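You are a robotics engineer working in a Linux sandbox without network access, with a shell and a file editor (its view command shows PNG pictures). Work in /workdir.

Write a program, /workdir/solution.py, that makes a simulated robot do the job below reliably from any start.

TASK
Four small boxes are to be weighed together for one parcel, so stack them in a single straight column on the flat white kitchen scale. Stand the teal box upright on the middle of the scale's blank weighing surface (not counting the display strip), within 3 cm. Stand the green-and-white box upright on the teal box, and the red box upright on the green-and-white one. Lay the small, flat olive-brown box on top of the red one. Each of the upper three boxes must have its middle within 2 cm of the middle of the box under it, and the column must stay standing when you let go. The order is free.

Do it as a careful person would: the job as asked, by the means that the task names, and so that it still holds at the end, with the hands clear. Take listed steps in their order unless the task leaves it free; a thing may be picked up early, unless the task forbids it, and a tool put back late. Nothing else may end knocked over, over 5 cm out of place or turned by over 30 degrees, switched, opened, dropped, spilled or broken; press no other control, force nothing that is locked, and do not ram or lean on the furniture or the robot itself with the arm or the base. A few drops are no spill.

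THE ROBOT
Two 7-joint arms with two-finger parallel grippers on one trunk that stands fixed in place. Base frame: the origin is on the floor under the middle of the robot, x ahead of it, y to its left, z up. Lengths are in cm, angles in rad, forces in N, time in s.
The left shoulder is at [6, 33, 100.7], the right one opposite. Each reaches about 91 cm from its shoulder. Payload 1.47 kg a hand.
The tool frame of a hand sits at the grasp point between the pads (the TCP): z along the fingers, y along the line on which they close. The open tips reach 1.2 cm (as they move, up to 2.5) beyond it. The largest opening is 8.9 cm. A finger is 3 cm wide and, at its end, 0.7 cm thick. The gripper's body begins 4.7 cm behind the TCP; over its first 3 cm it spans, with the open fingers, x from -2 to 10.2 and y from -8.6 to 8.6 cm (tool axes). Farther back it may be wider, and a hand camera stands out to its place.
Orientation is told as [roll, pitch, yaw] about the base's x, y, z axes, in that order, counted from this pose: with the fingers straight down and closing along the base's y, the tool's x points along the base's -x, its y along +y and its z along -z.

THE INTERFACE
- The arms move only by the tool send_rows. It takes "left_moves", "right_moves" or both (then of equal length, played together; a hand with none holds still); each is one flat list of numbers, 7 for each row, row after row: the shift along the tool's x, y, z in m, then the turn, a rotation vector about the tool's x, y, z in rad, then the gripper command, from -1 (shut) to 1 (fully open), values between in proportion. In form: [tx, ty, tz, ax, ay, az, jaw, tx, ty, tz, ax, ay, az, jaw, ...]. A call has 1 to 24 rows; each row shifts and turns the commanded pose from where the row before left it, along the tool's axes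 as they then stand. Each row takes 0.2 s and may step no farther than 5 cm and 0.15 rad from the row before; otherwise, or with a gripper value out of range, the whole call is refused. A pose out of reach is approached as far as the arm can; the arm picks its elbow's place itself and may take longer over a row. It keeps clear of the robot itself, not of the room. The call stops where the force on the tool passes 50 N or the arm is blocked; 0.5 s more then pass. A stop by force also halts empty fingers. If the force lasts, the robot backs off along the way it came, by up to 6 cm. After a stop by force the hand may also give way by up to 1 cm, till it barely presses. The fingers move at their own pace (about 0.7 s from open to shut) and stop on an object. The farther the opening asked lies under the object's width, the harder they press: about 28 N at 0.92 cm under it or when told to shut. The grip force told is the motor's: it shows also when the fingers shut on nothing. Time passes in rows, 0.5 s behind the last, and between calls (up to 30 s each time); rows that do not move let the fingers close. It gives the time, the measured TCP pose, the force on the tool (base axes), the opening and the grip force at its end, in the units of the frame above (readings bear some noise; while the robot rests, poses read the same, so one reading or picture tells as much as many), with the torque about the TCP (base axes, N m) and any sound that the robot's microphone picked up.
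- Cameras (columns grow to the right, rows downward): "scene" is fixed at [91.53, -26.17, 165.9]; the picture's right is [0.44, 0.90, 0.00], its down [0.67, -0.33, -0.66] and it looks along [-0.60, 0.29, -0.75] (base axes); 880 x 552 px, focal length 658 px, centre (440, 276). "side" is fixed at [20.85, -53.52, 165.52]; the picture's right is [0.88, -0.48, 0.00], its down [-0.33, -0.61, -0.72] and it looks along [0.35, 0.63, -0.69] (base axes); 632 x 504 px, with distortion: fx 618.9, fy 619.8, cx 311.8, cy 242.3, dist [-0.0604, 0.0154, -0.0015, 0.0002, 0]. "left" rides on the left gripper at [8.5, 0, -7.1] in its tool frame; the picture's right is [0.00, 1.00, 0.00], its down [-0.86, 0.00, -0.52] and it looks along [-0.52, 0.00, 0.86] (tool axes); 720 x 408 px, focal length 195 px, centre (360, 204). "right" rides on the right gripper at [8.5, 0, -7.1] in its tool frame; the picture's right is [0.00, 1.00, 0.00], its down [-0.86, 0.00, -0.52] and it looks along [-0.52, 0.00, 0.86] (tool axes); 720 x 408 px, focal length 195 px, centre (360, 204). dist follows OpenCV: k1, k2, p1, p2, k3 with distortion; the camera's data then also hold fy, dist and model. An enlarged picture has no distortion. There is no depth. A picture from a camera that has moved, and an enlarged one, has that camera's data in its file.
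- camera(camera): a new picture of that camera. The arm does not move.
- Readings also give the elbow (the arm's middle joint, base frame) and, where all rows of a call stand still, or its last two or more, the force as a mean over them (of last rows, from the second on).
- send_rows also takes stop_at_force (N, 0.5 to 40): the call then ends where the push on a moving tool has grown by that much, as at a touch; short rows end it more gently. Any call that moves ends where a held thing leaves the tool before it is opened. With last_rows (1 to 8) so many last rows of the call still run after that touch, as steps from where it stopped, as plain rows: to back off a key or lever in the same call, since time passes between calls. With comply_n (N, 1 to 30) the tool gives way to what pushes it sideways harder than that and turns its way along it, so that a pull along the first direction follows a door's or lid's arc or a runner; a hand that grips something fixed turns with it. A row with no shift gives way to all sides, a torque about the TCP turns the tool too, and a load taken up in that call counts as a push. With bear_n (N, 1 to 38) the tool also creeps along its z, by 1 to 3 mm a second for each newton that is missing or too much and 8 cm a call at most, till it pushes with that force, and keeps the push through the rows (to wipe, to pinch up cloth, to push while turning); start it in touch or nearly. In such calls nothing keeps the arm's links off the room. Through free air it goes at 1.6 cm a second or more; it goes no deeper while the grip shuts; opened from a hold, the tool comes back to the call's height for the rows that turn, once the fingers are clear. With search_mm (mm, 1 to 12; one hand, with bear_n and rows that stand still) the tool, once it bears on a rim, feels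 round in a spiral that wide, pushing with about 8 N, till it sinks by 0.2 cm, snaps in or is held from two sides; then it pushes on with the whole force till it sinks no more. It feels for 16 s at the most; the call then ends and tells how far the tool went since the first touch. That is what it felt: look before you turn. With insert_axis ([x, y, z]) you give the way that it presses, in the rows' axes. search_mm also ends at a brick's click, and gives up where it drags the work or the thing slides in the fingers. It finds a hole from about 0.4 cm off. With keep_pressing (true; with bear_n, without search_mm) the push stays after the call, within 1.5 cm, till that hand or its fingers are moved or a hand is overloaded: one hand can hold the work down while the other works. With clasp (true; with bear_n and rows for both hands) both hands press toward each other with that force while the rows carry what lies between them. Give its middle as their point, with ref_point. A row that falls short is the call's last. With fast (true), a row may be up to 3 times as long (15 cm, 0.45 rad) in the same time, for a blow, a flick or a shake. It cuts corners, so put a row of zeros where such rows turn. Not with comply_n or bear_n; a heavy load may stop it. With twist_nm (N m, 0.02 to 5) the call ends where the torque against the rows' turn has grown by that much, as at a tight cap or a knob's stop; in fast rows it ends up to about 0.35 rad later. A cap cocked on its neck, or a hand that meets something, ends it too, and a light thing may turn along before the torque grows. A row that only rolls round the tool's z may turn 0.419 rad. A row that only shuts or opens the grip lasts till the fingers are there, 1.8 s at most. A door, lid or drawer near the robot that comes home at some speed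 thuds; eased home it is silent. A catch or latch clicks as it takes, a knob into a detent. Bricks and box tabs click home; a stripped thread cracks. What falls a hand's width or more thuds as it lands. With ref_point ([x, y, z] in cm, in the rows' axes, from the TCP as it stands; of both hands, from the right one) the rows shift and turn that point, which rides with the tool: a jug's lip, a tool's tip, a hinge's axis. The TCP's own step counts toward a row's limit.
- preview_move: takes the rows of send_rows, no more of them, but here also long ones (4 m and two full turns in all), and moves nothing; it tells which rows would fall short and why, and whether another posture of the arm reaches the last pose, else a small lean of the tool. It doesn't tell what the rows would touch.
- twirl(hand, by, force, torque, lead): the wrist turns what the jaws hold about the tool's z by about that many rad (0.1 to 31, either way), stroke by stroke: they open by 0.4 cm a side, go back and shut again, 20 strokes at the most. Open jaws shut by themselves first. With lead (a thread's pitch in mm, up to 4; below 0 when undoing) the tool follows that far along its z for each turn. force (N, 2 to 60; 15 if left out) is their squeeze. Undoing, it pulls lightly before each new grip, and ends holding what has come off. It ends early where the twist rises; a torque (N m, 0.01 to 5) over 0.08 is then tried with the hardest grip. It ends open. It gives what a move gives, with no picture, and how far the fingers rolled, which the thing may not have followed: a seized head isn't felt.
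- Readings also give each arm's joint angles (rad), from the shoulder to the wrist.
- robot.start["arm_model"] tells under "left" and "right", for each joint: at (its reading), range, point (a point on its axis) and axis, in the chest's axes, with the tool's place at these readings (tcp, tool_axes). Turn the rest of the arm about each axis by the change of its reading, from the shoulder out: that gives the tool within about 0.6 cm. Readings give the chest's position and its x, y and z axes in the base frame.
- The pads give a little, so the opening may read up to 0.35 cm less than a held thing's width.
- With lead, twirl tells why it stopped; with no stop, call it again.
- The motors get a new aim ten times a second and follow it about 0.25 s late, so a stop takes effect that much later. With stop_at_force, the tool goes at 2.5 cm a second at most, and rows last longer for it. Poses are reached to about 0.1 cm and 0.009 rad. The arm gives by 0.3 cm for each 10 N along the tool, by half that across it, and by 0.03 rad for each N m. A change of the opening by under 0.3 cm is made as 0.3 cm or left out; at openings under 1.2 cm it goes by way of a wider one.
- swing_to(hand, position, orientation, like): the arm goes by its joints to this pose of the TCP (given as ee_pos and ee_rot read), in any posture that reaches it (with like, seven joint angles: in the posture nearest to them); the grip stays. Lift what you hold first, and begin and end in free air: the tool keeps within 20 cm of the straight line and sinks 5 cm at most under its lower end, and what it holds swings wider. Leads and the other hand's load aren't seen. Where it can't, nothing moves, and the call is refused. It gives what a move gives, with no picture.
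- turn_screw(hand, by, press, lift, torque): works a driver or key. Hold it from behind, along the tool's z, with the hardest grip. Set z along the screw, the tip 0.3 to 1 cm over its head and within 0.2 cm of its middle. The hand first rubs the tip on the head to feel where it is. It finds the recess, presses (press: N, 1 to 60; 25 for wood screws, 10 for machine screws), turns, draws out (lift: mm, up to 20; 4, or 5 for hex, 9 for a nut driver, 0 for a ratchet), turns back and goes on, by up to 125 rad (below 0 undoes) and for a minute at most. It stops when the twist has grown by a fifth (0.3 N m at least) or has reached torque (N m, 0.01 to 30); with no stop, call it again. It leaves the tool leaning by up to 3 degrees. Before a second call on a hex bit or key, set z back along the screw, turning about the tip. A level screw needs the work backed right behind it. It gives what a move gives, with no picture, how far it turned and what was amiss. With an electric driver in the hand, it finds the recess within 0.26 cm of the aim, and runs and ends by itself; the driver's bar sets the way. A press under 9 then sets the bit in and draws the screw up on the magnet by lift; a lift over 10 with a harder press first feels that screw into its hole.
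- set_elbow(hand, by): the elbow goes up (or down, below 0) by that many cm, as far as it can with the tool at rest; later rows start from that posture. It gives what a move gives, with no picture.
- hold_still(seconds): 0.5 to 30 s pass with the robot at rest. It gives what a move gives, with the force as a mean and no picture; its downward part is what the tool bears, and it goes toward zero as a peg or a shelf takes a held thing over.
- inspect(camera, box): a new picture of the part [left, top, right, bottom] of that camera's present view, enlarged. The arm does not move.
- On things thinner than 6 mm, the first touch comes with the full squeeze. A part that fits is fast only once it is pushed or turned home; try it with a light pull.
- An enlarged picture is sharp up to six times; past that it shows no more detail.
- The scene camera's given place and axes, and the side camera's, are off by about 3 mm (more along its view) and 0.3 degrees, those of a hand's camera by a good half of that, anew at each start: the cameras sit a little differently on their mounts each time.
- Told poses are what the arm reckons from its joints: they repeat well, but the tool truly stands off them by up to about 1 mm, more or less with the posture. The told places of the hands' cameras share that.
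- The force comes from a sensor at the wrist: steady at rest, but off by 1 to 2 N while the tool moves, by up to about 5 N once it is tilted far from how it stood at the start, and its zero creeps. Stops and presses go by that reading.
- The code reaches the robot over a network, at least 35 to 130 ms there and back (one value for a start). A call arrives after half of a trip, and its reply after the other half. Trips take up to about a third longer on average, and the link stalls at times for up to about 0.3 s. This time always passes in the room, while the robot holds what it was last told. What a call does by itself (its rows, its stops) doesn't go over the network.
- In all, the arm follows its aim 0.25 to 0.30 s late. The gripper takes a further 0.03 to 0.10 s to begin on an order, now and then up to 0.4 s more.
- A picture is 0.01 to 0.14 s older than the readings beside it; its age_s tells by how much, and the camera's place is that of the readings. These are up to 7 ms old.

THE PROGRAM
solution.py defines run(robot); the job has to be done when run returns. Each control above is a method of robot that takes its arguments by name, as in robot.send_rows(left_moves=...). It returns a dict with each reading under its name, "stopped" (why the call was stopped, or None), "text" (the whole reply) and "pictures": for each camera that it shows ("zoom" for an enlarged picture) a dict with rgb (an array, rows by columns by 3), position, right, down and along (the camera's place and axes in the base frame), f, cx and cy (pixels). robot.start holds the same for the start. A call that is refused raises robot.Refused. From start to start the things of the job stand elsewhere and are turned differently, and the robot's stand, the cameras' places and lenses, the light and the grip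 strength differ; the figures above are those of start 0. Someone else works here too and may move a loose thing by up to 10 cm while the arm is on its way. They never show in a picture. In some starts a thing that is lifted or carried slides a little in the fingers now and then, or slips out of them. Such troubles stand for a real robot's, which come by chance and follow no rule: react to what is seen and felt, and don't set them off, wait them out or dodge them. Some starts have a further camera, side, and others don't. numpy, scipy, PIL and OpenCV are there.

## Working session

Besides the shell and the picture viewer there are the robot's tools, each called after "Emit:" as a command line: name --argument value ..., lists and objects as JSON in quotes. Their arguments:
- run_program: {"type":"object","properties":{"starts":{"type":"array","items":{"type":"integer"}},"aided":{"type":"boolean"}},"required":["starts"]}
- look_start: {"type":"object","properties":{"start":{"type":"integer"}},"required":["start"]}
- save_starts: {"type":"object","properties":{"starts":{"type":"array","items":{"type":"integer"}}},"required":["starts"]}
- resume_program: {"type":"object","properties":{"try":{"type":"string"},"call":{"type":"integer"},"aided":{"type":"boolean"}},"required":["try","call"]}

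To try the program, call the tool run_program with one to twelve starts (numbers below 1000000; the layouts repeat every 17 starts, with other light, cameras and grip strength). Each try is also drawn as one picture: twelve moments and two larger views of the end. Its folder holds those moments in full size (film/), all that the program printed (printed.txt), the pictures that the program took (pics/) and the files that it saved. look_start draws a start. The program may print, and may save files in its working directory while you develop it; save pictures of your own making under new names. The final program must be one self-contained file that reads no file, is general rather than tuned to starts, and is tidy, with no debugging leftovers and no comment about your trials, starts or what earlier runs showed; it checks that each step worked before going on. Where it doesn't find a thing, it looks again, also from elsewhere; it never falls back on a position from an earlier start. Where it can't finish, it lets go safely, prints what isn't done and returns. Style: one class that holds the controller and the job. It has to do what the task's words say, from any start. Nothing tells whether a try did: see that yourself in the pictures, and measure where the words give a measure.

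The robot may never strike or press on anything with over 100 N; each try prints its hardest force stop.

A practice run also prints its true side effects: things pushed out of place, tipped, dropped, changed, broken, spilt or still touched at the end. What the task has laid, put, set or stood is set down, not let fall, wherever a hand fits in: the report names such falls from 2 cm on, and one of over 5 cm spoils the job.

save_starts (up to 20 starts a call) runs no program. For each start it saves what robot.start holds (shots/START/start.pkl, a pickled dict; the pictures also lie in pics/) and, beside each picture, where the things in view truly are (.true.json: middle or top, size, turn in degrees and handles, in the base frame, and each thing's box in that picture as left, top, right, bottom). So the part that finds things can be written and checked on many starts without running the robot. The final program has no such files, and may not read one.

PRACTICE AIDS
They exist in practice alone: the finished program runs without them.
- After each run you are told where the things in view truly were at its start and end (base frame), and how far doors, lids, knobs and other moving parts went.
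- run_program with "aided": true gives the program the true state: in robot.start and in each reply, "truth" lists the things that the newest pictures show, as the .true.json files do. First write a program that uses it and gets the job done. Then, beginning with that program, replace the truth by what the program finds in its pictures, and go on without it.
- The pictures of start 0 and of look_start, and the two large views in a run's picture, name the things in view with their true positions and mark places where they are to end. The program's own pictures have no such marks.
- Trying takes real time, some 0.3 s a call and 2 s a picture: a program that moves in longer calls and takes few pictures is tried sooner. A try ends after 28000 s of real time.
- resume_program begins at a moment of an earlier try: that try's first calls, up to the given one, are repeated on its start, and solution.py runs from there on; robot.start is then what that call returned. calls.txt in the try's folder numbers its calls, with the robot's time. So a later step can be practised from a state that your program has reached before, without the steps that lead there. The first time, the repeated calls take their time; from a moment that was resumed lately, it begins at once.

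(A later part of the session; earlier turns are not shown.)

```bash
cd /workdir; sed -n 1,480p dev/src.py
```

```text
"""Stack four small boxes in one column on the kitchen scale.

Lengths are in cm, angles in rad, poses are 4 x 4 matrices in the base frame.
A box's own axes are x along its length, y through its thickness and z toward its top.

The boxes are found by fitting cuboids to patches of their colours, the scale by matching
its top view. Each move is planned from what was last seen: which arm, how far the hand
leans to gain reach, and whether the box must first be stood up or brought nearer.
"""
import contextlib
import functools
import itertools
from types import SimpleNamespace as Record

import cv2
import numpy as np
from scipy.spatial.transform import Rotation

ORDER = ("teal", "green", "red", "olive")
SIZE = {"teal": np.array([7.5, 4.0, 7.5]), "green": np.array([8.5, 3.0, 7.0]),
        "red": np.array([8.5, 3.0, 7.0]), "olive": np.array([7.5, 4.5, 2.5])}
# Hue and its tolerance in degrees, least saturation, greatest brightness (the counter's is 1).
COLOUR = {"teal": (179, 20, 0.17, 1.3), "green": (108, 26, 0.17, 1.5),
          "red": (345, 10, 0.22, 1.5), "olive": (48, 7.5, 0.27, 1.0)}
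# Print that is not in the box's colour: the face's axis; the print's half width, lower edge and
# upper edge as shares of the face's half size; how densely it covers the face there.
BARCODE, LID = (0, 0.75, -0.88, -0.32, 1.0), (2, 1.0, 0.0, 1.0, 0.15)
PRINT = {"teal": [BARCODE, LID, (1, 0.45, -0.8, -0.1, 1.0), (1, 0.85, 0.2, 0.85, 0.25)],
         "green": [BARCODE, LID, (1, 1.0, -0.9, 0.6, 0.85)],
         "red": [BARCODE, LID, (1, 1.0, -1.0, -0.68, 0.9), (1, 0.85, 0.2, 0.85, 0.2)],
         "olive": [BARCODE, LID]}
# The scale about the middle of its blank surface, x toward the display.
SCALE = Record(height=1.8, back=-9.2, front=12.8, half_width=8.5, corner=1.8,
               display=(9.2, -3.0, 11.6, 3.0), button=(10.4, 5.5, 1.0))
# The part of the room that is searched for the things: lowest and highest corner.
WORKSPACE = np.array([[22.0, -48.0, 84.0], [92.0, 62.0, 125.0]])
# Utensils hang over the left of the counter: the arms keep out of all beyond this corner.
RACK = np.array([35.0, 31.0, 139.5])

HANDS = ("left", "right")
CAMERA = np.array([8.5, 0.0, -7.1])      # a hand camera's place in the tool's axes
SIGHT = np.array([-0.52, 0.0, 0.86])     # and the way it looks
OPEN_VIEW = 0.86       # the share of its picture that lies above the gripper's body
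FULL_OPENING = 8.9
WIDEST_GRIP = 7.6
SQUEEZE = 0.8          # how far the jaws are asked to close under a box's width
PALM = 4.7             # from the TCP back to the gripper's body
CLUTTER_HEIGHT = 7.5   # hand and load travel at least this far over the counter
TRAVEL_MARGIN = 2.5    # and this far from the boxes
WORKING_ROOM = 12.5    # about the column, to be kept free of other boxes
PLAIN_LEANS = (0, 12, 24, 32, 40, -12)         # of the hand, in degrees, the camera going up
TIPPING_LEANS = (45, 55, 65, -45, -35, -25)    # those from which a box is given a quarter turn
MOST_MOVES = 30

X, Y, Z = np.eye(3)
TOOL_AT_ZERO = np.diag([-1.0, 1.0, -1.0])     # the tool's axes at roll = pitch = yaw = 0
CAMERA_AHEAD = np.diag([1.0, -1.0, -1.0])     # fingers down, hand camera toward +x


def turn(axis, angle):
    return Rotation.from_rotvec(np.asarray(axis) * angle).as_matrix()


def make_pose(rotation, position):
    pose = np.eye(4)
    pose[:3, :3], pose[:3, 3] = rotation, position
    return pose


def apply(pose, points):
    return np.asarray(points) @ pose[:3, :3].T + pose[:3, 3]


def shifted(pose, shift):
    return make_pose(pose[:3, :3], pose[:3, 3] + shift)


def nudged(pose, twist):
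    """The pose shifted by twist[:3] and turned by twist[3:] about its own origin."""
    return make_pose(turn(twist[3:], 1.0) @ pose[:3, :3], pose[:3, 3] + twist[:3])


def twist_between(start, end):
    return np.r_[end[:3, 3] - start[:3, 3], Rotation.from_matrix(end[:3, :3] @ start[:3, :3].T).as_rotvec()]


def differ(a, b, distance, angle):
    twist = twist_between(a, b)
    return np.linalg.norm(twist[:3]) > distance or np.linalg.norm(twist[3:]) > angle


def unit(vectors):
    return vectors / np.maximum(np.linalg.norm(vectors, axis=-1, keepdims=True), 1e-9)


def wrap(angle):
    return (angle + np.pi) % (2 * np.pi) - np.pi


def lattice(*axes):
    return np.array(list(itertools.product(*axes)), float)


def thinned(path, count):
    return [path[k] for k in np.unique(np.linspace(0, len(path) - 1, count).round().astype(int))]


def half_height(name, pose):
    return np.abs(pose[2, :3]) @ SIZE[name] / 2


def top(pose, half):
    """The height of a cuboid's highest corner."""
    return pose[2, 3] + np.abs(pose[2, :3]) @ half


def up_axis(pose):
    """The box's own axis, with its sign, that points most nearly up."""
    k = np.abs(pose[2, :3]).argmax()
    return np.eye(3)[k] * np.sign(pose[2, k])


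def levelled(pose):
    up = pose[:3, :3] @ up_axis(pose)
    return nudged(pose, np.r_[0, 0, 0, unit(np.cross(up, Z)) * np.arccos(min(up[2], 1))])


def block_distance(points, pose, half):
    """Distance of points from a cuboid, below nought inside it."""
    excess = np.abs((points - pose[:3, 3]) @ pose[:3, :3]) - half
    return np.linalg.norm(np.maximum(excess, 0), axis=-1) + np.minimum(excess.max(-1), 0)


def corners(name):
    return lattice(*[(-0.5, 0.5)] * 3) * SIZE[name]


@functools.cache
def surface(name, cell, margin=0.0):
    """Points spread over a box's faces, and by a margin beyond their edges, with each face's axis."""
    points, faces = [], []
    for axis, sign in itertools.product(range(3), (1, -1)):
        spans = [np.arange(cell / 2, half + margin, cell) for half in SIZE[name] / 2]
        spans = [np.r_[-span, span] for span in spans]
        spans[axis] = [sign * SIZE[name][axis] / 2]
        points.append(lattice(*spans))
        faces.append(np.full(len(points[-1]), axis))
    return np.concatenate(points), np.concatenate(faces)


def ink(name, points, faces):
    """How densely a box is printed over in other colours at points on its faces."""
    spots, density = points / SIZE[name] * 2, np.zeros(faces.shape)
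    for axis, width, low, high, cover in PRINT[name]:
        across = np.abs(spots[..., 1 if axis == 0 else 0])
        density[(faces == axis) & (across < width) & (spots[..., 2] > low) & (spots[..., 2] < high + 1e-6)] = cover
    return density


# The ways in which a box can rest: upright, on its top, on an end or on a broad face;
# and those in which it can lean with one edge on the ground.
RESTS = [np.eye(3), turn(X, np.pi), turn(Y, np.pi / 2), turn(X, np.pi / 2)]
LEANS = [turn(axis, np.radians(angle)) @ rest for axis, rest in ((X, RESTS[0]), (Y, RESTS[0]), (Y, RESTS[3]))
         for angle in (20, 45, 70, 110, 135, 160)]
# The twists along which a fit may move a box.
FREE = np.eye(6)
LEVEL = FREE[[0, 1, 2, 5]]
ON_LEVEL = FREE[[0, 1, 5]]


class Stacker:
    """Drives the robot and does the job. A step that cannot go on raises RuntimeError."""

    def __init__(self, robot):
        self.robot = robot
        self.readings = robot.start
        self.fixed_cameras = [camera for camera in robot.start["pictures"] if camera not in HANDS]
        self.arms = {hand: self.measure_arm(hand) for hand in HANDS}
        self.aim = {hand: self.tcp(hand) for hand in HANDS}
        self.opening = {hand: FULL_OPENING for hand in HANDS}
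        self.counter = WORKSPACE[0, 2] + 6     # a rough height until the boxes have shown it
        self.counter_weight = 0.0
        self.scale = None                      # pose of the middle of the blank surface
        self.boxes = {}                        # name: pose, as last seen
        self.unseen = set(ORDER)
        self.unsettled = set()                 # boxes that may have fallen, till seen from near
        self.dropped = set()                   # boxes that have slipped out, till set down by hand
        self.load = None                       # the grip on the held box, with its hand
        self.column_yaw = 0.0
        self.footholds = []                    # points that are known to lie on the counter
        self.clearing = None                   # map of the distance to the nearest clutter
        self.setbacks = []                     # hands and tool poses with which taking a box failed

    # ------------------------------------------------------------------ pictures

    def photograph(self, camera, around=None):
        """A new view; that of a fixed camera is enlarged about a point if one is given."""
        if around is None or camera in HANDS:
            return self.digest(camera, self.robot.camera(camera=camera)["pictures"][camera])
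        whole = self.robot.start["pictures"][camera]
        local = np.array([whole["right"], whole["down"], whole["along"]]) @ (around - whole["position"])
        middle = whole["f"] * local[:2] / local[2] + [whole["cx"], whole["cy"]]
        size = np.array(whole["rgb"].shape[1::-1])
        half = np.minimum(size / size[1] * 18 * whole["f"] / local[2], size / 2)
        middle = np.clip(middle, half, size - half)
        box = [int(edge) for edge in np.r_[middle - half, middle + half]]
        return self.digest(camera, self.robot.inspect(camera=camera, box=box)["pictures"]["zoom"])

    def digest(self, camera, picture):
        """White-balance a picture and find the patches of each box's colour in it."""
        rgb, f, cx, cy = picture["rgb"], picture["f"], picture["cx"], picture["cy"]
        if picture.get("dist") is not None:
            lens = np.array([[f, 0, cx - 0.5], [0, picture.get("fy", f), cy - 0.5], [0, 0, 1]])
            ideal = np.array([[f, 0, cx - 0.5], [0, f, cy - 0.5], [0, 0, 1]])
            rgb = cv2.undistort(rgb, lens, np.asarray(picture["dist"], float), None, ideal)
        if camera in HANDS:
            rgb = rgb[:int(OPEN_VIEW * len(rgb))]
        view = Record(camera=camera, origin=np.asarray(picture["position"], float), f=f, centre=np.array([cx, cy]),
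                      axes=np.array([picture["right"], picture["down"], picture["along"]]))
        rgb = cv2.GaussianBlur(rgb.astype(np.float32), (0, 0), 0.6)
        counter = self.sample(view, rgb, lattice(range(38, 76), range(-28, 32), [self.counter]))
        for pixels in (counter, rgb.reshape(-1, 3)[::37]):
            pale = pixels[(pixels.min(1) > 0.6 * pixels.max(1)) & (pixels.max(1) > 80)]
            if len(pale) > 100:
                rgb = rgb / np.median(pale, axis=0)
                break
        view.hsv = cv2.cvtColor(rgb, cv2.COLOR_RGB2HSV)
        h, s, v = cv2.split(view.hsv)
        view.masks = {name: ((np.abs((h - hue + 180) % 360 - 180) < tolerance) & (s > saturation)
                             & (s * v > 0.07) & (v < brightness)).astype(np.uint8)
                      for name, (hue, tolerance, saturation, brightness) in COLOUR.items()}
        view.patches = {name: self.find_patches(view, name) for name in ORDER}
        return view

    @staticmethod
    def sample(view, image, points, outside=0):
        """The image's values where the points appear in it."""
        local = (points - view.origin) @ view.axes.T
        pixels = view.f * local[..., :2] / np.maximum(local[..., 2:], 1e-3) + view.centre - 0.5
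        grid = np.clip(pixels, -9, 9999).astype(np.float32).reshape(len(points), -1, 2)
        values = cv2.remap(image.astype(np.float32), grid, None, cv2.INTER_LINEAR, borderValue=outside)
        return values.reshape(points.shape[:-1] + image.shape[2:])

    @staticmethod
    def rays(view, pixels):
        return unit(np.c_[(pixels + 0.5 - view.centre) / view.f, np.ones(len(pixels))]) @ view.axes

    def find_patches(self, view, name):
        """Rays through the insides and the outlines of the largest patches of a box's colour.

        An outline is left out where the picture ends or another box may be in front."""
        mask = view.masks[name]
        others = sum(cv2.erode(view.masks[other], np.ones((3, 3))) for other in ORDER if other != name)
        others[[0, -1]] = others[:, [0, -1]] = 1
        hidden = cv2.dilate(others, np.ones((9, 9)))
        closed = cv2.morphologyEx(mask, cv2.MORPH_CLOSE, np.ones((3, 3), np.uint8))
        contours = cv2.findContours(closed, cv2.RETR_EXTERNAL, cv2.CHAIN_APPROX_NONE)[0]
        patches = []
        for contour in sorted(contours, key=cv2.contourArea, reverse=True)[:8]:
            area = cv2.contourArea(contour)
            if area < 12:
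                break
            stride = int(np.ceil(np.sqrt(area / 250)))
            filled = cv2.drawContours(np.zeros_like(mask), [contour], 0, 1, cv2.FILLED) & mask
            inside = self.rays(view, np.argwhere(filled[::stride, ::stride])[:, ::-1] * stride)
            outline = contour[::stride, 0]
            outline = self.rays(view, outline[hidden[outline[:, 1], outline[:, 0]] == 0])
            hull = cv2.moments(cv2.convexHull(contour))
            if len(inside):
                patches.append(Record(inside=inside, weight=(stride / view.f) ** 2 * (inside @ view.axes[2]) ** 3,
                                      middle=self.rays(view, np.array([[hull["m10"], hull["m01"]]]) / hull["m00"])[0],
                                      outline=outline, spacing=np.full(len(outline), stride / view.f)))
        return patches

    # ------------------------------------------------------------------ finding the boxes

    @staticmethod
    def trace(name, poses, origin, rays):
        """For each pose: the eye and the rays in the box's axes, and how far each ray
        passes outside the box's silhouette (below nought: inside)."""
        half = SIZE[name] / 2
        eye = (origin - poses[:, :3, 3])[:, None] @ poses[:, :3, :3]
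        local = rays @ poses[:, :3, :3]
        reach = (np.abs(local[..., [1, 2, 0]]) * half[[2, 0, 1]]
                 + np.abs(local[..., [2, 0, 1]]) * half[[1, 2, 0]])
        gaps = (np.abs(np.cross(eye, local)) - reach) / np.sqrt(np.maximum(1 - local ** 2, 1e-6))
        behind = (eye * local).sum(-1) > 0
        return eye, local, gaps.max(-1) + 99 * behind

    def gaps(self, name, pose, view, rays):
        return self.trace(name, pose[None], view.origin, rays)[2][0]

    @staticmethod
    def solid_angles(eyes, points, faces):
        """How large a unit of area looks at points on a box's faces, from eyes in its axes."""
        sights, rows = eyes - points, np.arange(len(points))
        facing = sights[..., rows, faces] * np.sign(points[rows, faces])
        return np.maximum(facing, 0) / np.linalg.norm(sights, axis=-1) ** 3

    @staticmethod
    def colour_rays(name, view):
        """The rays through all patches of a box's colour, and the solid angle that each stands for."""
        patches = view.patches[name]
        return (np.concatenate([patch.inside for patch in patches]),
                np.concatenate([patch.weight for patch in patches]))

    def in_sight(self, name, view, spots):
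        """Which of the spots lie in the picture, and not behind another box than the named one."""
        seen = self.sample(view, view.masks[name], spots, outside=-9) >= 0
        for pose, half in self.blocks(without=name):
            eye = apply(np.linalg.inv(pose), view.origin)
            sights = (spots - view.origin) @ pose[:3, :3] + 1e-9
            near, far = np.sort([(-half - eye) / sights, (half - eye) / sights], axis=0)
            seen &= (near.max(1) > np.minimum(far.min(1), 0.99)) | (near.max(1) < 0)
        return seen

    def match(self, name, view, poses):
        """How well a box at each pose accounts for its colour in the view, from 0 to 1.

        For a single pose, allowance is made for what the view cannot show of it."""
        if not view.patches[name]:
            return np.zeros(len(poses))
        rays, weight = self.colour_rays(name, view)
        eye, local, gaps = self.trace(name, poses, view.origin, rays)
        local = np.where(np.abs(local) < 1e-6, 1e-6, local)
        entry = (-np.sign(local) * SIZE[name] / 2 - eye) / local
        plausible = np.where(ink(name, eye + entry.max(-1, keepdims=True) * local, entry.argmax(-1)) > 0.5, 0.4, 1)
        points, faces = (values[::3] for values in surface(name, 0.5))
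        shown = 0.75 * self.solid_angles(eye, points, faces) * (1 - ink(name, points, faces))
        expected = shown.sum(1)
        if len(poses) == 1:
            expected = np.maximum(shown @ self.in_sight(name, view, apply(poses[0], points)), 0.4 * expected)
        slack = 0.1 + 0.006 * np.linalg.norm(eye, axis=2)
        found = (np.clip(1 - gaps / slack, 0, 1) * plausible) @ weight
        return found / (np.maximum(expected, found) + (gaps < 2.0) @ weight - found + 1e-9)

    def fit(self, name, views, pose, freedom):
        """Move a pose along the given twists till the box's silhouette follows the outlines; judge it.

        Outlines inside the silhouette (print, glare, something in front) count for little, as do
        views in which the box is half hidden. Every camera may stand a little off its told place."""
        seen = []
        for view in views:
            near = [patch for patch in view.patches[name]
                    if len(patch.outline) and np.mean(self.gaps(name, pose, view, patch.inside) < 1.5) > 0.3]
            if near:
                distance = np.linalg.norm(view.origin - pose[:3, 3])
                seen.append(Record(view=view, distance=distance, pixel=distance / view.f,
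                                   outline=np.concatenate([patch.outline for patch in near]),
                                   length=np.concatenate([patch.spacing for patch in near]) * distance))
        count = len(freedom)
        state = np.zeros(count + 3 * len(seen))
        for width in (1.2, 0.8, 0.5, 0.3, 0.15, 0.08) if seen else ():
            trust = np.array([self.match(name, s.view, nudged(pose, state[:count] @ freedom)[None])[0] for s in seen])
            trust = ((trust + 0.01) / (trust.max() + 0.01)) ** 3
            stiffness = np.r_[np.where(np.abs(freedom[:, :3]).any(1), 0.2, 8.0),
                              np.repeat(trust / [(0.15 + 0.005 * s.distance) ** 2 for s in seen], 3)]
            for _ in range(4):
                normal, slope = np.diag(stiffness), stiffness * state
                now = nudged(pose, state[:count] @ freedom)
                probes = np.array([now] + [nudged(now, 0.01 * twist) for twist in FREE])
                for k, s in enumerate(seen):
                    own = slice(count + 3 * k, count + 3 * k + 3)
                    gaps = self.trace(name, probes, s.view.origin + state[own], s.outline)[2] + s.pixel / 2
                    change = (gaps[1:] - gaps[0]).T / 0.01
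                    jacobian = np.zeros((len(s.outline), len(state)))
                    jacobian[:, :count], jacobian[:, own] = change @ freedom.T, -change[:, :3]
                    scale = max(width, 1.5 * s.pixel) * np.where(gaps[0] > 0, 2.0, 1.0)
                    weight = trust[k] * s.length / (1 + (gaps[0] / scale) ** 2) ** 2 / (0.05 + s.pixel) ** 2
                    normal += jacobian.T @ (jacobian * weight[:, None])
                    slope += jacobian.T @ (weight * gaps[0])
                    s.followed = s.length @ (1 / (1 + (gaps[0] / (0.05 + s.pixel)) ** 2))
                state -= np.linalg.solve(normal, slope)
        found = self.judge(name, views, nudged(pose, state[:count] @ freedom))
        found.merit = found.total * sum(s.followed for s in seen)
        return found

    def judge(self, name, views, pose):
        """A pose with its match in each view, the best of them, and their sum by the views' sharpness."""
        matches = np.array([self.match(name, view, pose[None])[0] for view in views])
        sharpness = [min(view.f / np.linalg.norm(view.origin - pose[:3, 3]) / 12, 1) for view in views]
        return Record(pose=pose, matches=matches, best=matches.max(), total=matches ** 2 @ sharpness)

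    def seeds(self, name, views):
        """Places in the workspace at which the views agree on a patch of the box's colour."""
        sights = [(k, view.origin, patch.middle, patch.weight.sum())
                  for k, view in enumerate(views) for patch in view.patches[name][:4]]
        places = [origin + ray * (z - origin[2]) / ray[2] for _, origin, ray, _ in sights
                  for z in np.arange(*WORKSPACE[:, 2]) if ray[2] < -0.05 and z < origin[2]]
        places = np.array([p for p in places if (p >= WORKSPACE[0]).all() and (p <= WORKSPACE[1]).all()])
        if not len(places):
            return []
        votes = np.zeros((len(views), len(places)))
        for k, origin, ray, angle in sights:
            area = angle * ((places - origin) ** 2).sum(1)
            miss = np.linalg.norm(np.cross(places - origin, ray), axis=1)
            votes[k] = np.maximum(votes[k], np.minimum(area / 25, 1) * np.exp(-(miss / 3) ** 2))
        votes, chosen = votes.sum(0) - 0.003 * np.abs(places[:, 2] - self.counter - 3), []
        while len(chosen) < 3 and votes.max() > 0.3:
            chosen.append(places[votes.argmax()])
            votes[np.linalg.norm(places - chosen[-1], axis=1) < 5] = 0
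        return chosen

    def grounded(self, name, pose):
        """A level box, moved up or down onto the nearest thing that it could rest on."""
        def tops(blocks):
            return [top(at, half) for at, half in blocks if block_distance(np.r_[pose[:2, 3], at[2, 3]], at, half) < 0.5]

        heights = (tops(self.blocks(boxes={})) or [self.counter]) + tops(self.blocks(without=name))
        drops = np.array(heights) + half_height(name, pose) - pose[2, 3]
        return shifted(pose, drops[np.abs(drops).argmin()] * Z)

    def settle(self, name, views, pose):
        """Fit a level box, and put it down on what lies just under it."""
        found = self.fit(name, views, pose, LEVEL)
        down = self.grounded(name, found.pose)
        if self.counter_weight and down[2, 3] > found.pose[2, 3] - 1.0:
            return self.fit(name, views, down, ON_LEVEL)
        if self.counter_weight and down[2, 3] < found.pose[2, 3] - 3.0:
            found.merit *= 0.7
        return found

    def guesses(self, name, views, places, attitudes):
        """For each place and attitude the best of the rough poses, the best of all first."""
        options = []
        for place, attitude in itertools.product(places, attitudes):
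            poses = np.array([make_pose(turn(Z, yaw) @ attitude, place - drop * Z)
                              for yaw in np.arange(0, 2 * np.pi, np.pi / 8) for drop in (0, 1.5)])
            scores = sum(self.match(name, view, poses) for view in views)
            options.append((scores.max(), poses[scores.argmax()]))
        return [pose for _, pose in sorted(options, key=lambda option: -option[0])]

    def search(self, name, views, rests=RESTS):
        """Look for a box anywhere in the workspace, resting on any of its faces."""
        starts = self.guesses(name, views, self.seeds(name, views), rests)[:6]
        starts += [levelled(self.boxes[name])] if name in self.boxes else []
        return max((self.settle(name, views, pose) for pose in starts),
                   key=lambda f: f.merit * (1.3 if f.pose[2, 2] > 0.9 else 1), default=None)

    def search_fallen(self, name, views):
        """Find a box that may lie or lean in any way, in close views from several sides."""
        level = self.search(name, views)
        starts = self.guesses(name, views, [level.pose[:3, 3] + 0.7 * Z], RESTS + LEANS)[:10] + [level.pose]
        free = max((self.fit(name, views, pose, FREE) for pose in starts), key=lambda f: f.merit)
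        snapped = self.settle(name, views, levelled(free.pose))
        options = [snapped, *self.propped_fits(name, views, level.pose)]
        if differ(free.pose, levelled(free.pose), 1.0, 0.16):
            leaning = self.fit(name, views, shifted(free.pose, max(self.sunk(name, free.pose), 0) * Z), ON_LEVEL)
            points = apply(leaning.pose, surface(name, 0.5)[0])
            supported = self.room(points, 0, self.blocks(name)) < 1.0 or self.clutter_distance(points).min() < 0.5
            leaning.merit /= 1.2 if supported else 1.6
            options += [level, leaning]
        elif free.merit < 1.2 * level.merit:
            options.append(level)
        found, kept = max(options, key=lambda f: f.merit), self.judge(name, views, self.boxes[name])
        found = kept if kept.total > 1.08 * found.total else found
        found.pose = self.read_print(name, views, found.pose)
        return found

    def sunk(self, name, pose):
        """How far a box at this pose would reach under the counter's top."""
        return self.counter + half_height(name, pose) - pose[2, 3]

    def propped_fits(self, name, views, pose):
        """Fits of a box that has one edge on the counter and the opposite one on something low, like the scale."""
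        for axis in np.r_[pose[:3, :3].T, -pose[:3, :3].T]:
            if abs(axis[2]) < 0.5:
                tilted = nudged(pose, np.r_[0, 0, 0, 0.27 * axis])
                found = self.fit(name, views, shifted(tilted, self.sunk(name, tilted) * Z), ON_LEVEL)
                found.merit /= 1.08
                if abs(self.room(apply(found.pose, surface(name, 0.5)[0]), 0, self.blocks(name))) < 0.35:
                    yield found

    def read_print(self, name, views, pose):
        """Of the poses in which a box fills about the same room, the one that its print speaks for."""
        points, faces = surface(name, 0.25)
        misfit, poses = [], []
        for quarters in range(0, 4, 1 if SIZE[name][0] == SIZE[name][2] else 2):
            poses.append(pose @ make_pose(turn(Y, quarters * np.pi / 2), 0))
            spots, error, area = apply(poses[-1], points), 0.0, 1e-9
```

```bash
cd /workdir; sed -n 480,940p dev/src.py
```

```text
            spots, error, area = apply(poses[-1], points), 0.0, 1e-9
            for view in views:
                colour = self.sample(view, view.masks[name], spots)
                weight = self.solid_angles(apply(np.linalg.inv(poses[-1]), view.origin), points, faces) * view.f ** 2
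                weight *= self.in_sight(name, view, spots) * self.match(name, view, pose[None])[0] ** 2
                error, area = error + weight @ (1 - colour - ink(name, points, faces)) ** 2, area + weight.sum()
            misfit.append(error / area - 0.005 * poses[-1][2, 2])
        return poses[int(np.argmin(misfit))]

    def credible(self, name, found):
        """Whether a fit is good enough to be the box itself, and not print on another thing."""
        points = apply(found.pose, lattice(*[np.linspace(-0.4, 0.4, 5)] * 3) * SIZE[name])
        return found.best > 0.33 and np.mean(self.room(points[:, None], 0, self.blocks(name)) < 0) < 0.2

    def has_moved(self, name, views, kept, found):
        """Whether a view shows part of a box outside its old silhouette, by more than the camera may be off."""
        for view in itertools.compress(views, found.matches > 0.2):
            rays, weight = self.colour_rays(name, view)
            weight = weight * (self.gaps(name, found.pose, view, rays) < 0)
            slack = 0.3 + 0.009 * np.linalg.norm(view.origin - kept.pose[:3, 3])
            if weight @ (self.gaps(name, kept.pose, view, rays) > slack) > 0.06 * weight.sum():
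                return found.total > 1.15 * kept.total
        return False

    def shown(self, name, views):
        return any(self.in_sight(name, view, apply(self.boxes[name], corners(name))).mean() > 0.3 for view in views)

    def update_box(self, name, views):
        """If the views show its place, look for a box afresh and take over its new pose if it has been moved."""
        if name in self.boxes and not self.shown(name, views):
            return
        found = self.search(name, views)
        kept = self.judge(name, views, self.boxes[name]) if name in self.boxes else None
        news = found and (self.has_moved(name, views, kept, found) if kept else found.best > 0.45)
        if news and self.credible(name, found):
            self.boxes[name] = found.pose
            self.unseen.discard(name)
            if kept or found.pose[2, 2] < 0.9:
                self.unsettled.add(name)
        elif kept and kept.best > 0.15:
            self.unseen.discard(name)
        else:
            self.unseen.add(name)

    # ------------------------------------------------------------------ finding the scale

    @staticmethod
    def relief(grey):
        """Local contrast of a top view, evened out so that faint edges count like strong ones."""
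        shade = np.log(np.maximum(grey, 0.05))
        return np.tanh((cv2.GaussianBlur(shade, (0, 0), 0.7) - cv2.GaussianBlur(shade, (0, 0), 2.0)) / 0.03)

    def scale_template(self, yaw, cell):
        gx, gy = np.meshgrid(*[np.arange(-48, 49) * cell] * 2, indexing="ij")
        x, y = gx * np.cos(yaw) + gy * np.sin(yaw), gy * np.cos(yaw) - gx * np.sin(yaw)
        dx = np.maximum(x - SCALE.front, SCALE.back - x) + SCALE.corner
        dy = np.abs(y) - SCALE.half_width + SCALE.corner
        grey = np.where(np.hypot(np.maximum(dx, 0), np.maximum(dy, 0)) < SCALE.corner, 1.0, 0.85)
        x0, y0, x1, y1 = SCALE.display
        grey[(x > x0) & (x < x1) & (y > y0) & (y < y1)] = 0.7
        grey[np.hypot(x - SCALE.button[0], y - SCALE.button[1]) < SCALE.button[2]] = 0.3
        strip = (x > x0 - 1) & (x < x1 + 0.5) & (np.abs(y) < SCALE.half_width - 1)
        template = self.relief(grey) * np.where(strip, 2, 1)
        return (template / np.abs(template).sum()).astype(np.float32)

    @staticmethod
    def plane(height, cell):
        xs, ys = (np.arange(low, high, cell) for low, high in WORKSPACE.T[:2])
        return np.stack(np.meshgrid(xs, ys, [height], indexing="ij"), -1)[:, :, 0]

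    def update_scale(self, views):
        """Match the scale's outline, display and button in top views of the counter."""
        cell = 1 / 3
        grid = self.plane(self.counter + SCALE.height, cell)
        reliefs = []
        for view in views:
            _, s, v = cv2.split(self.sample(view, view.hsv, grid))
            usable = cv2.erode(((v > 0) & (s < 0.3)).astype(np.uint8), np.ones((3, 3)))
            reliefs.append(cv2.copyMakeBorder(self.relief(v) * usable, *[48] * 4, cv2.BORDER_CONSTANT))

        def best(yaws):
            options = []
            for yaw in yaws:
                response = cv2.matchTemplate(sum(reliefs), self.scale_template(yaw, cell), cv2.TM_CCORR)
                options.append((response.max(), yaw, np.unravel_index(response.argmax(), response.shape)))
            return max(options)

        yaw = best(np.radians(np.arange(0, 360, 5)))[1]
        _, yaw, (i, j) = best(yaw + np.radians(np.arange(-3, 4)))
        template = self.scale_template(yaw, cell)
        support = [(relief[i:i + 97, j:j + 97] * template).sum() for relief in reliefs]
        if max(support) > 0.33:
            self.scale = make_pose(turn(Z, yaw), grid[i, j])

    def map_clutter(self, views):
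        """Note how far each place on the counter lies from the nearest thing that is not a box."""
        grid = self.plane(self.counter, 0.5)
        odd = seen = 0
        for view in views:
            _, s, v = cv2.split(self.sample(view, view.hsv, grid))
            marks = (s > 0.16) | (v < 0.55) | (v < 0.8 * cv2.blur(v, (5, 5)))
            valid = v > 0
            for name, pose in self.boxes.items():
                rays = unit(grid - view.origin).reshape(-1, 3)
                valid &= self.gaps(name, pose, view, rays).reshape(v.shape) > 1.0
            odd = odd + (cv2.dilate((marks & valid).astype(np.uint8), np.ones((3, 3))) & valid)
            seen = seen + valid
        self.clearing = 0.5 * cv2.distanceTransform((odd <= 0.6 * seen).astype(np.uint8), cv2.DIST_L2, 3)

    def clutter_distance(self, points):
        cells = np.round((points[:, :2] - WORKSPACE[0, :2]) / 0.5).astype(int)
        return self.clearing[tuple(np.clip(cells, 0, np.array(self.clearing.shape) - 1).T)]

    # ------------------------------------------------------------------ keeping track

    def look(self, hands, around=None):
        """Take new pictures and bring the boxes and the scale up to date."""
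        views = [self.photograph(camera, around) for camera in list(hands) + self.fixed_cameras]
        self.take_in(views)
        return views

    def take_in(self, views):
        if not self.counter_weight:
            self.find_counter(views)
        if self.counter_weight:
            self.update_scale(views)
            for name in ORDER:
                if not self.load or name != self.load.name:
                    self.update_box(name, views)

    def find_counter(self, views):
        found = {name: self.search(name, views, RESTS[:1]) for name in ORDER}
        feet = [f.pose[2, 3] - SIZE[name][2] / 2 for name, f in found.items() if f and f.best > 0.45]
        if len(feet) >= 2:
            self.counter, self.counter_weight = float(np.median(feet)), 0.7

    def refine(self, name, views):
        """Fit a box anew in a close view; if it is level, it also tells the counter's height."""
        found = self.fit(name, views, self.boxes[name], LEVEL)
        rise = found.pose[2, 3] - self.grounded(name, found.pose)[2, 3]
        if abs(rise) < 1.3 and not differ(found.pose, levelled(found.pose), 1.0, 0.01):
            self.counter_weight += 1
            shift = rise / self.counter_weight * Z
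            self.counter += shift[2]
            self.scale = shifted(self.scale, shift)
            self.boxes = {other: shifted(pose, shift) for other, pose in self.boxes.items()}
            found = self.settle(name, views, found.pose)
        self.boxes[name] = found.pose

    def close_view(self, place, earlier=()):
        """A hand camera's view of a place, from another side than the earlier ones; None if none is in reach."""
        options = []
        for hand, heading, lean, distance in itertools.product(HANDS, np.arange(8) * np.pi / 4, (0, 0.5), (22, 32)):
            outward = unit((place - self.arms[hand].shoulder) * [1, 1, 0])
            rotation = turn(np.cross(outward, Z), lean) @ turn(Z, heading) @ CAMERA_AHEAD
            tool = self.above(hand, make_pose(rotation, place - rotation @ (CAMERA + distance * SIGHT)), FULL_OPENING)
            sight = apply(tool, CAMERA) - place
            if all(unit(sight) @ unit(view.origin - place) < 0.8 for view in earlier if view.camera in HANDS):
                strain = self.strain(hand, tool[None], self.blocks())[0]
                options.append((strain + lean + np.linalg.norm(sight) / 20, hand, tool))
        for cost, hand, tool in sorted(options, key=lambda option: option[0])[:6]:
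            if np.isfinite(cost):
                self.park(self.other(hand))
                self.set_jaws(hand, FULL_OPENING)
                if self.travel(hand, tool):
                    return self.photograph(hand)
        return None

    def examine(self, place):
        """Look at a place from near and from several sides, and settle how the boxes there lie."""
        self.park(*HANDS)
        views = [self.photograph(camera, place) for camera in self.fixed_cameras]
        for _ in range(2):
            views += filter(None, [self.close_view(place, views)])
        self.take_in(views)
        for name in ORDER:
            if name in self.unsettled and np.linalg.norm(self.boxes[name][:3, 3] - place) < 10:
                found = self.search_fallen(name, views)
                if self.credible(name, found):
                    self.boxes[name] = found.pose
                    self.unseen.discard(name)
                if name not in self.unseen and np.linalg.norm(self.boxes[name][:3, 3] - place) < 10:
                    self.unsettled.discard(name)

    def missing(self, needed):
        return [name for name in needed if name in self.unseen] + ["scale"] * (self.scale is None)

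    def survey(self, needed):
        """Make sure of the scale and the needed boxes, looking from other places if need be."""
        if not self.missing(needed):
            return
        print("Looking from elsewhere for:", ", ".join(self.missing(needed)))
        self.park(*HANDS)
        views = self.look([])
        for place in lattice((48, 64), (-16, 8, 30), [self.counter]):
            if self.missing(needed):
                views = views[:len(self.fixed_cameras) + 1] + list(filter(None, [self.close_view(place)]))
                self.take_in(views)
        if self.missing(needed):
            raise RuntimeError("not found: " + ", ".join(self.missing(needed)))

    def take_stock(self):
        """Settle how all that may have fallen lies, and make sure of the box that is next."""
        for _ in range(2 * len(ORDER)):
            if self.unsettled:
                self.examine(self.boxes[max(self.unsettled, key=ORDER.index)][:3, 3])
            self.survey(self.unsettled.union(ORDER[self.levels_built():][:1]))
            if not self.unsettled:
                return

    def resting_on(self, name):
        """The other boxes that lie on this one."""
        return self.in_the_way(name, self.boxes[name], 0.0, above_only=True)

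    def in_the_way(self, name, pose, margin, above_only=False):
        """The boxes, other than the named one, that take up the room at or over a pose of it."""
        found = []
        for other, where in self.boxes.items():
            floor = pose[2, 3] + 1 if above_only else pose[2, 3] - half_height(name, pose)
            if other == name or (self.load and other == self.load.name) or where[2, 3] < floor:
                continue
            points = apply(where, lattice(*[np.linspace(-0.45, 0.45, 5)] * 3) * SIZE[other])
            points[:, 2] = pose[2, 3]
            if block_distance(points, pose, SIZE[name] / 2).min() < margin:
                found.append(other)
        return found

    def place_in_column(self, name):
        """The pose that a box is to have, going by the scale or the box under it."""
        level = ORDER.index(name)
        if level == 0:
            return self.column(name, self.column_yaw)[name]
        below = ORDER[level - 1]
        return shifted(levelled(self.boxes[below]), (SIZE[below][2] + SIZE[name][2]) / 2 * Z)

    def levels_built(self):
        """How many boxes, from the scale up, stand as they should."""
        for level, name in enumerate(ORDER):
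            if (self.scale is None or name not in self.boxes or name in self.dropped
                    or (self.load and self.load.name == name)):
                return level
            seat = np.linalg.inv(self.place_in_column(name)) @ self.boxes[name]
            x, y, z = np.abs(seat[:3, 3])
            in_line = np.hypot(x, y) < 2.0 if level == 0 else x < 1.4 and y < 0.9 and abs(seat[0, 1]) < 0.25
            if not (in_line and z < 1.2 and seat[2, 2] > 0.98):
                return level
        return len(ORDER)

    # ------------------------------------------------------------------ reach and room

    def measure_arm(self, hand):
        start = self.robot.start
        model = start["arm_model"][hand]
        points, axis = np.array(model["point"]), np.array(model["tool_axes"])[2]
        back = np.array(model["tcp"]) - points[5]
        return Record(shoulder=start["chest position"] + points[1] @ np.array(start["chest axes"]),
                      upper=np.linalg.norm(points[3] - points[1]), fore=np.linalg.norm(points[4] - points[3]),
                      depth=back @ axis, offset=np.linalg.norm(np.cross(back, axis)),
                      handedness=np.sign(axis @ model["axis"][6]))

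    def posture(self, hand, tools):
        """The wrist and the elbow for each tool pose, the arm's stretch and the last joint's angle."""
        arm, fingers = self.arms[hand], tools[:, :3, 2]
        flange = tools[:, :3, 3] - arm.depth * fingers
        inward = unit(np.cross(fingers, np.cross(arm.shoulder - flange, fingers)))
        wrist = flange + arm.offset * inward
        length = np.linalg.norm(wrist - arm.shoulder, axis=1, keepdims=True)
        line = unit(wrist - arm.shoulder)
        along = np.minimum((length ** 2 + arm.upper ** 2 - arm.fore ** 2) / (2 * length), arm.upper)
        elbow = (arm.shoulder + line * along
                 + unit(Z - line * line[:, 2:]) * np.sqrt(np.maximum(arm.upper ** 2 - along ** 2, 0)))
        return Record(flange=flange, wrist=wrist, elbow=elbow, stretch=length[:, 0] / (arm.upper + arm.fore),
                      roll=np.arccos(np.clip(-(inward * tools[:, :3, 0]).sum(1), -1, 1)))

    def forearm_room(self, hand, arm, blocks):
        """For each posture, how far the forearm stays from the column wherever the robot puts the elbow."""
        tall = [block for block in blocks if top(*block) > self.counter + 12]
        if not tall:
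            return np.inf
        shoulder = self.arms[hand].shoulder
        line = unit(arm.flange - shoulder)
        root = arm.elbow + 7 * unit(np.cross(line, np.cross(Z, line)))
        points = np.array([arm.wrist + share * (root - arm.wrist) - shoulder for share in (0, 0.25, 0.5, 0.75)])
        along = (points * line).sum(-1, keepdims=True) * line
        swung = [shoulder + along + np.cos(swivel) * (points - along) + np.sin(swivel) * np.cross(line, points)
                 for swivel in np.linspace(-1.2, 1.2, 5)]
        return self.room(np.concatenate(swung).transpose(1, 0, 2), np.tile([9.5, 10, 9, 8], 5), tall)

    def strain(self, hand, tools, blocks):
        """What each tool pose costs the arm; infinite if out of reach or too near the utensils or the column."""
        arm = self.posture(hand, tools)
        joints = np.stack([arm.flange, arm.wrist, (arm.wrist + arm.elbow) / 2 + 4 * Z], 1)
        headroom = np.linalg.norm(np.maximum(RACK - joints, 0), axis=2).min(1) - 5.5
        cost = 12 * np.maximum(arm.stretch - 0.9, 0) + 6 * np.maximum(0.5 - arm.stretch, 0) + (arm.roll / 3) ** 4
        possible = (arm.stretch < 0.985) & (arm.stretch > 0.33) & (arm.roll < 2.75) & (headroom > 0)
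        return np.where(possible & (self.forearm_room(hand, arm, blocks) > 0), cost, np.inf)

    @staticmethod
    def finger_reach(opening):
        return np.interp(opening, [3.0, 4.9, 6.5, 8.9], [2.5, 2.3, 1.95, 1.2])

    def hand_spheres(self, opening):
        """Balls (x, y, z, radius) in the tool's axes that fill out the hand, the fingertips first."""
        tip, pad, knuckle = self.finger_reach(opening), opening / 2, 4.6 + 0.36 * opening
        half = [(x, pad + 0.4, tip - 0.4, 0.45) for x in (-1.2, 1.2)]
        half += [(x, pad + 0.75, tip - back, 0.75) for x in (-0.9, 0.9) for back in (1.7, 3.2)]
        half += [(0, pad + 0.9, tip - 4.5, 1.1), (0, (pad + 0.9 + knuckle) / 2, tip - 6, 1.1),
                 (0, knuckle, tip - 7.5, 1.1), (0, 3, -6.9, 2.3), (0, 2, -10.5, 3.3), (0, 1.3, -14, 4)]
        middle = [(0, 0, -6.9, 2.3), (-4.3, 0, -10, 2.4), (9.2, 0, -8.3, 2), (6, 0, -10.5, 1),
                  (0, 0, -18, 4.2), (0, 0, -23, 5.5)]
        return np.array([(x, side * y, z, r) for x, y, z, r in half for side in (-1, 1)] + middle)

    def outline(self, hand, tools, opening):
        """Centres (one set for each tool pose) and radii of balls round the hand and the forearm."""
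        spheres = self.hand_spheres(opening)
        centres = spheres[:, :3] @ tools[:, :3, :3].transpose(0, 2, 1) + tools[:, None, :3, 3]
        arm = self.posture(hand, tools)
        forearm = np.stack([arm.wrist + share * (arm.elbow - arm.wrist) for share in (0, 0.2, 0.4, 0.6)], 1)
        return np.concatenate([centres, forearm], 1), np.r_[spheres[:, 3], [6.5] * 4]

    def blocks(self, without=None, boxes=None):
        """The known things on the counter, each as a cuboid's pose and half size."""
        held = self.load.name if self.load else None
        found = [(pose, SIZE[name] / 2) for name, pose in (self.boxes if boxes is None else boxes).items()
                 if name not in (without, held)]
        if self.scale is not None:
            middle = apply(self.scale, [(SCALE.front + SCALE.back) / 2, 0, -SCALE.height / 2])
            found.append((make_pose(self.scale[:3, :3], middle),
                          np.array([(SCALE.front - SCALE.back) / 2, SCALE.half_width, SCALE.height / 2])))
        return found

    @staticmethod
    def room(centres, radii, blocks):
        """For each set of balls, its least distance from the cuboids."""
        gaps = [(block_distance(centres, pose, half) - radii).min(-1) for pose, half in blocks]
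        return np.min(gaps + [np.full(centres.shape[:-2], np.inf)], axis=0)

    def travel_heights(self, hand, tools, opening, load, blocks):
        """For each tool pose, the least height at which hand and load are free to move about.

        The load has to clear the boxes even if it slides down to the fingertips."""
        centres, radii = self.outline(hand, tools, opening)
        lowest = (centres[..., 2] - radii).min(1)
        if load:
            points = apply(np.linalg.inv(load.pose), lattice(*[(-0.5, 0, 0.5)] * 3) * SIZE[load.name])
            points = points @ tools[:, :3, :3].transpose(0, 2, 1) + tools[:, None, :3, 3]
            lowest = np.minimum(lowest, points[..., 2].min(1))
            centres = np.concatenate([centres, points - max(load.depth - TRAVEL_MARGIN, 0) * Z], 1)
            radii = np.r_[radii, np.zeros(points.shape[1])]
        floor = self.counter + CLUTTER_HEIGHT - lowest
        rises = floor[:, None] + np.arange(0, 36, 0.5)
        raised = centres[:, None] + rises[..., None, None] * Z
        blocked = self.room(raised, radii, blocks) < TRAVEL_MARGIN
        steps = np.where(blocked.any(1), blocked.shape[1] - blocked[:, ::-1].argmax(1), 0)
        return tools[:, 2, 3] + floor + 0.5 * steps

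    def above(self, hand, tool, opening=None, load=None, blocks=None):
        """The lowest pose at or straight over this one from which the hand may travel."""
        height = self.travel_heights(hand, tool[None], opening or self.opening[hand], load,
                                     self.blocks() if blocks is None else blocks)[0]
        return shifted(tool, max(height - tool[2, 3], 0) * Z)

    def route(self, hand, start, end, opening, load):
        """A way between two poses: an arc about the shoulder that rises over what is in the way."""
        shoulder = self.arms[hand].shoulder

        def polar(pose):
            x, y = pose[:2, 3] - shoulder[:2]
            heading, roll, lean = Rotation.from_matrix(pose[:3, :3] @ CAMERA_AHEAD).as_euler("ZXY")
            return np.array([np.arctan2(y, x), np.hypot(x, y), wrap(heading - np.arctan2(y, x)), roll, lean])

        first, last = polar(start), polar(end)
        if not differ(start, self.aim[hand], 1.0, 0.1):
            # Near half a turn, only the last joint tells which way round the hand is free to go.
            wound = -self.arms[hand].handedness * self.readings[hand + "_joint angles"][6]
            first[2] = wound + wrap(first[2] - wound)
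        extent = np.abs(last - first) @ [max(first[1], last[1]), 1, 10, 10, 10]
        shares = np.linspace(0, 1, int(extent / 2) + 2)
        options = []
        for pull, slope in itertools.product((0, 8, 16, 24) if extent > 12 else (0,), (0.8, 4.0)):
            bearing, radius, heading, roll, lean = (first + shares[:, None] * (last - first)).T
            radius = np.maximum(radius - pull * np.sin(np.pi * shares), np.minimum(radius, 30))
            tools = np.tile(np.eye(4), (len(shares), 1, 1))
            tools[:, :3, :3] = (Rotation.from_euler("ZXY", np.c_[heading + bearing, roll, lean]).as_matrix()
                                @ CAMERA_AHEAD)
            tools[:, :3, 3] = shoulder + radius[:, None] * np.c_[np.cos(bearing), np.sin(bearing), 0 * bearing]
            heights = self.travel_heights(hand, tools, opening, load, self.blocks())
            heights = np.max([heights, np.r_[heights[1:], 0], np.r_[0, heights[:-1]]], axis=0)
            heights[[0, -1]] = np.maximum(heights[[0, -1]], [start[2, 3], end[2, 3]])
            apart = np.abs(shares[:, None] - shares) * extent
            tools[:, 2, 3] = (heights - slope * apart).max(1)
            path = np.concatenate([start[None], tools, end[None]])
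            awkward = np.isinf(self.strain(hand, tools, self.blocks())).sum()
            length = np.linalg.norm(np.diff(path[:, :3, 3], axis=0), axis=1).sum()
            options.append((100 * awkward + length + (pull if load else 0), list(path[1:])))
        return [path for _, path in sorted(options, key=lambda option: option[0])]

    # ------------------------------------------------------------------ moving

    @staticmethod
    def other(hand):
        return HANDS[1 - HANDS.index(hand)]

    def tcp(self, hand):
        rotation = Rotation.from_euler("xyz", self.readings[hand + "_ee_rot"]).as_matrix()
        return make_pose(rotation @ TOOL_AT_ZERO, self.readings[hand + "_ee_pos"])

    def rows(self, hand, poses):
        rows, jaw = [], float(np.clip(2 * self.opening[hand] / FULL_OPENING - 1, -1, 1))
        for before, after in zip([self.aim[hand]] + poses, poses):
            step = np.linalg.inv(before) @ after
            rows += [*step[:3, 3] / 100, *Rotation.from_matrix(step[:3, :3]).as_rotvec(), jaw]
        return {hand + "_moves": [float(value) for value in rows]}

    @staticmethod
    def paced(path, step, ease):
        """Poses along a path, a row apart, that start and end gently if asked to."""
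        twists = np.array([twist_between(a, b) for a, b in zip(path, path[1:])])
        lengths = np.maximum(np.linalg.norm(twists[:, :3], axis=1) / step,
                             np.linalg.norm(twists[:, 3:], axis=1) / 0.14) + 1e-9
        marks = np.r_[0, np.cumsum(lengths)]
        count = int(np.ceil(marks[-1] + 1.9 * ease))
        speeds = np.minimum(np.minimum(np.arange(1, count + 1), np.arange(count, 0, -1)), 3 if ease else 1)
        poses = []
        for mark in np.cumsum(speeds) / speeds.sum() * marks[-1]:
            k = min(np.searchsorted(marks, mark) - 1, len(lengths) - 1)
            poses.append(nudged(path[k], twists[k] * (mark - marks[k]) / lengths[k]))
        return poses

    def follow(self, hand, path, step, force=None):
        """Move through the poses; False if a touch, a slip or anything else ends it early."""
        poses = self.paced([self.aim[hand]] + path, step, ease=force is None)
        guard = {} if force is None else {"stop_at_force": force}
        for k in range(0, len(poses), 24):
            self.readings = self.robot.send_rows(**self.rows(hand, poses[k:k + 24]), **guard)
            self.aim[hand] = poses[k:k + 24][-1]
            if self.readings["stopped"] or differ(self.aim[hand], self.tcp(hand), 0.6, 0.06):
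                self.aim[hand] = self.tcp(hand)
                return False
        return True

    def reachable(self, hand, path):
        """Ask the robot whether it could follow a path to its end."""
        try:
            return "short" not in self.robot.preview_move(**self.rows(hand, thinned(path, 24)))["text"]
        except self.robot.Refused:
            return False

    def travel(self, hand, end):
        load = self.load if self.load and self.load.hand == hand else None
        for path in self.route(hand, self.aim[hand], end, self.opening[hand], load)[:4]:
            if self.reachable(hand, path):
                arrived = self.follow(hand, path, 2.0 if load else 4.5)
                sag = self.posture(hand, end[None]).elbow[0, 2] - self.readings[hand + "_elbow"][2]
                if arrived and sag > 5:
                    self.readings = self.robot.set_elbow(hand=hand, by=float(sag))
                return arrived
        return False

    def set_jaws(self, hand, opening):
        if abs(opening - self.opening[hand]) > 0.01:
```

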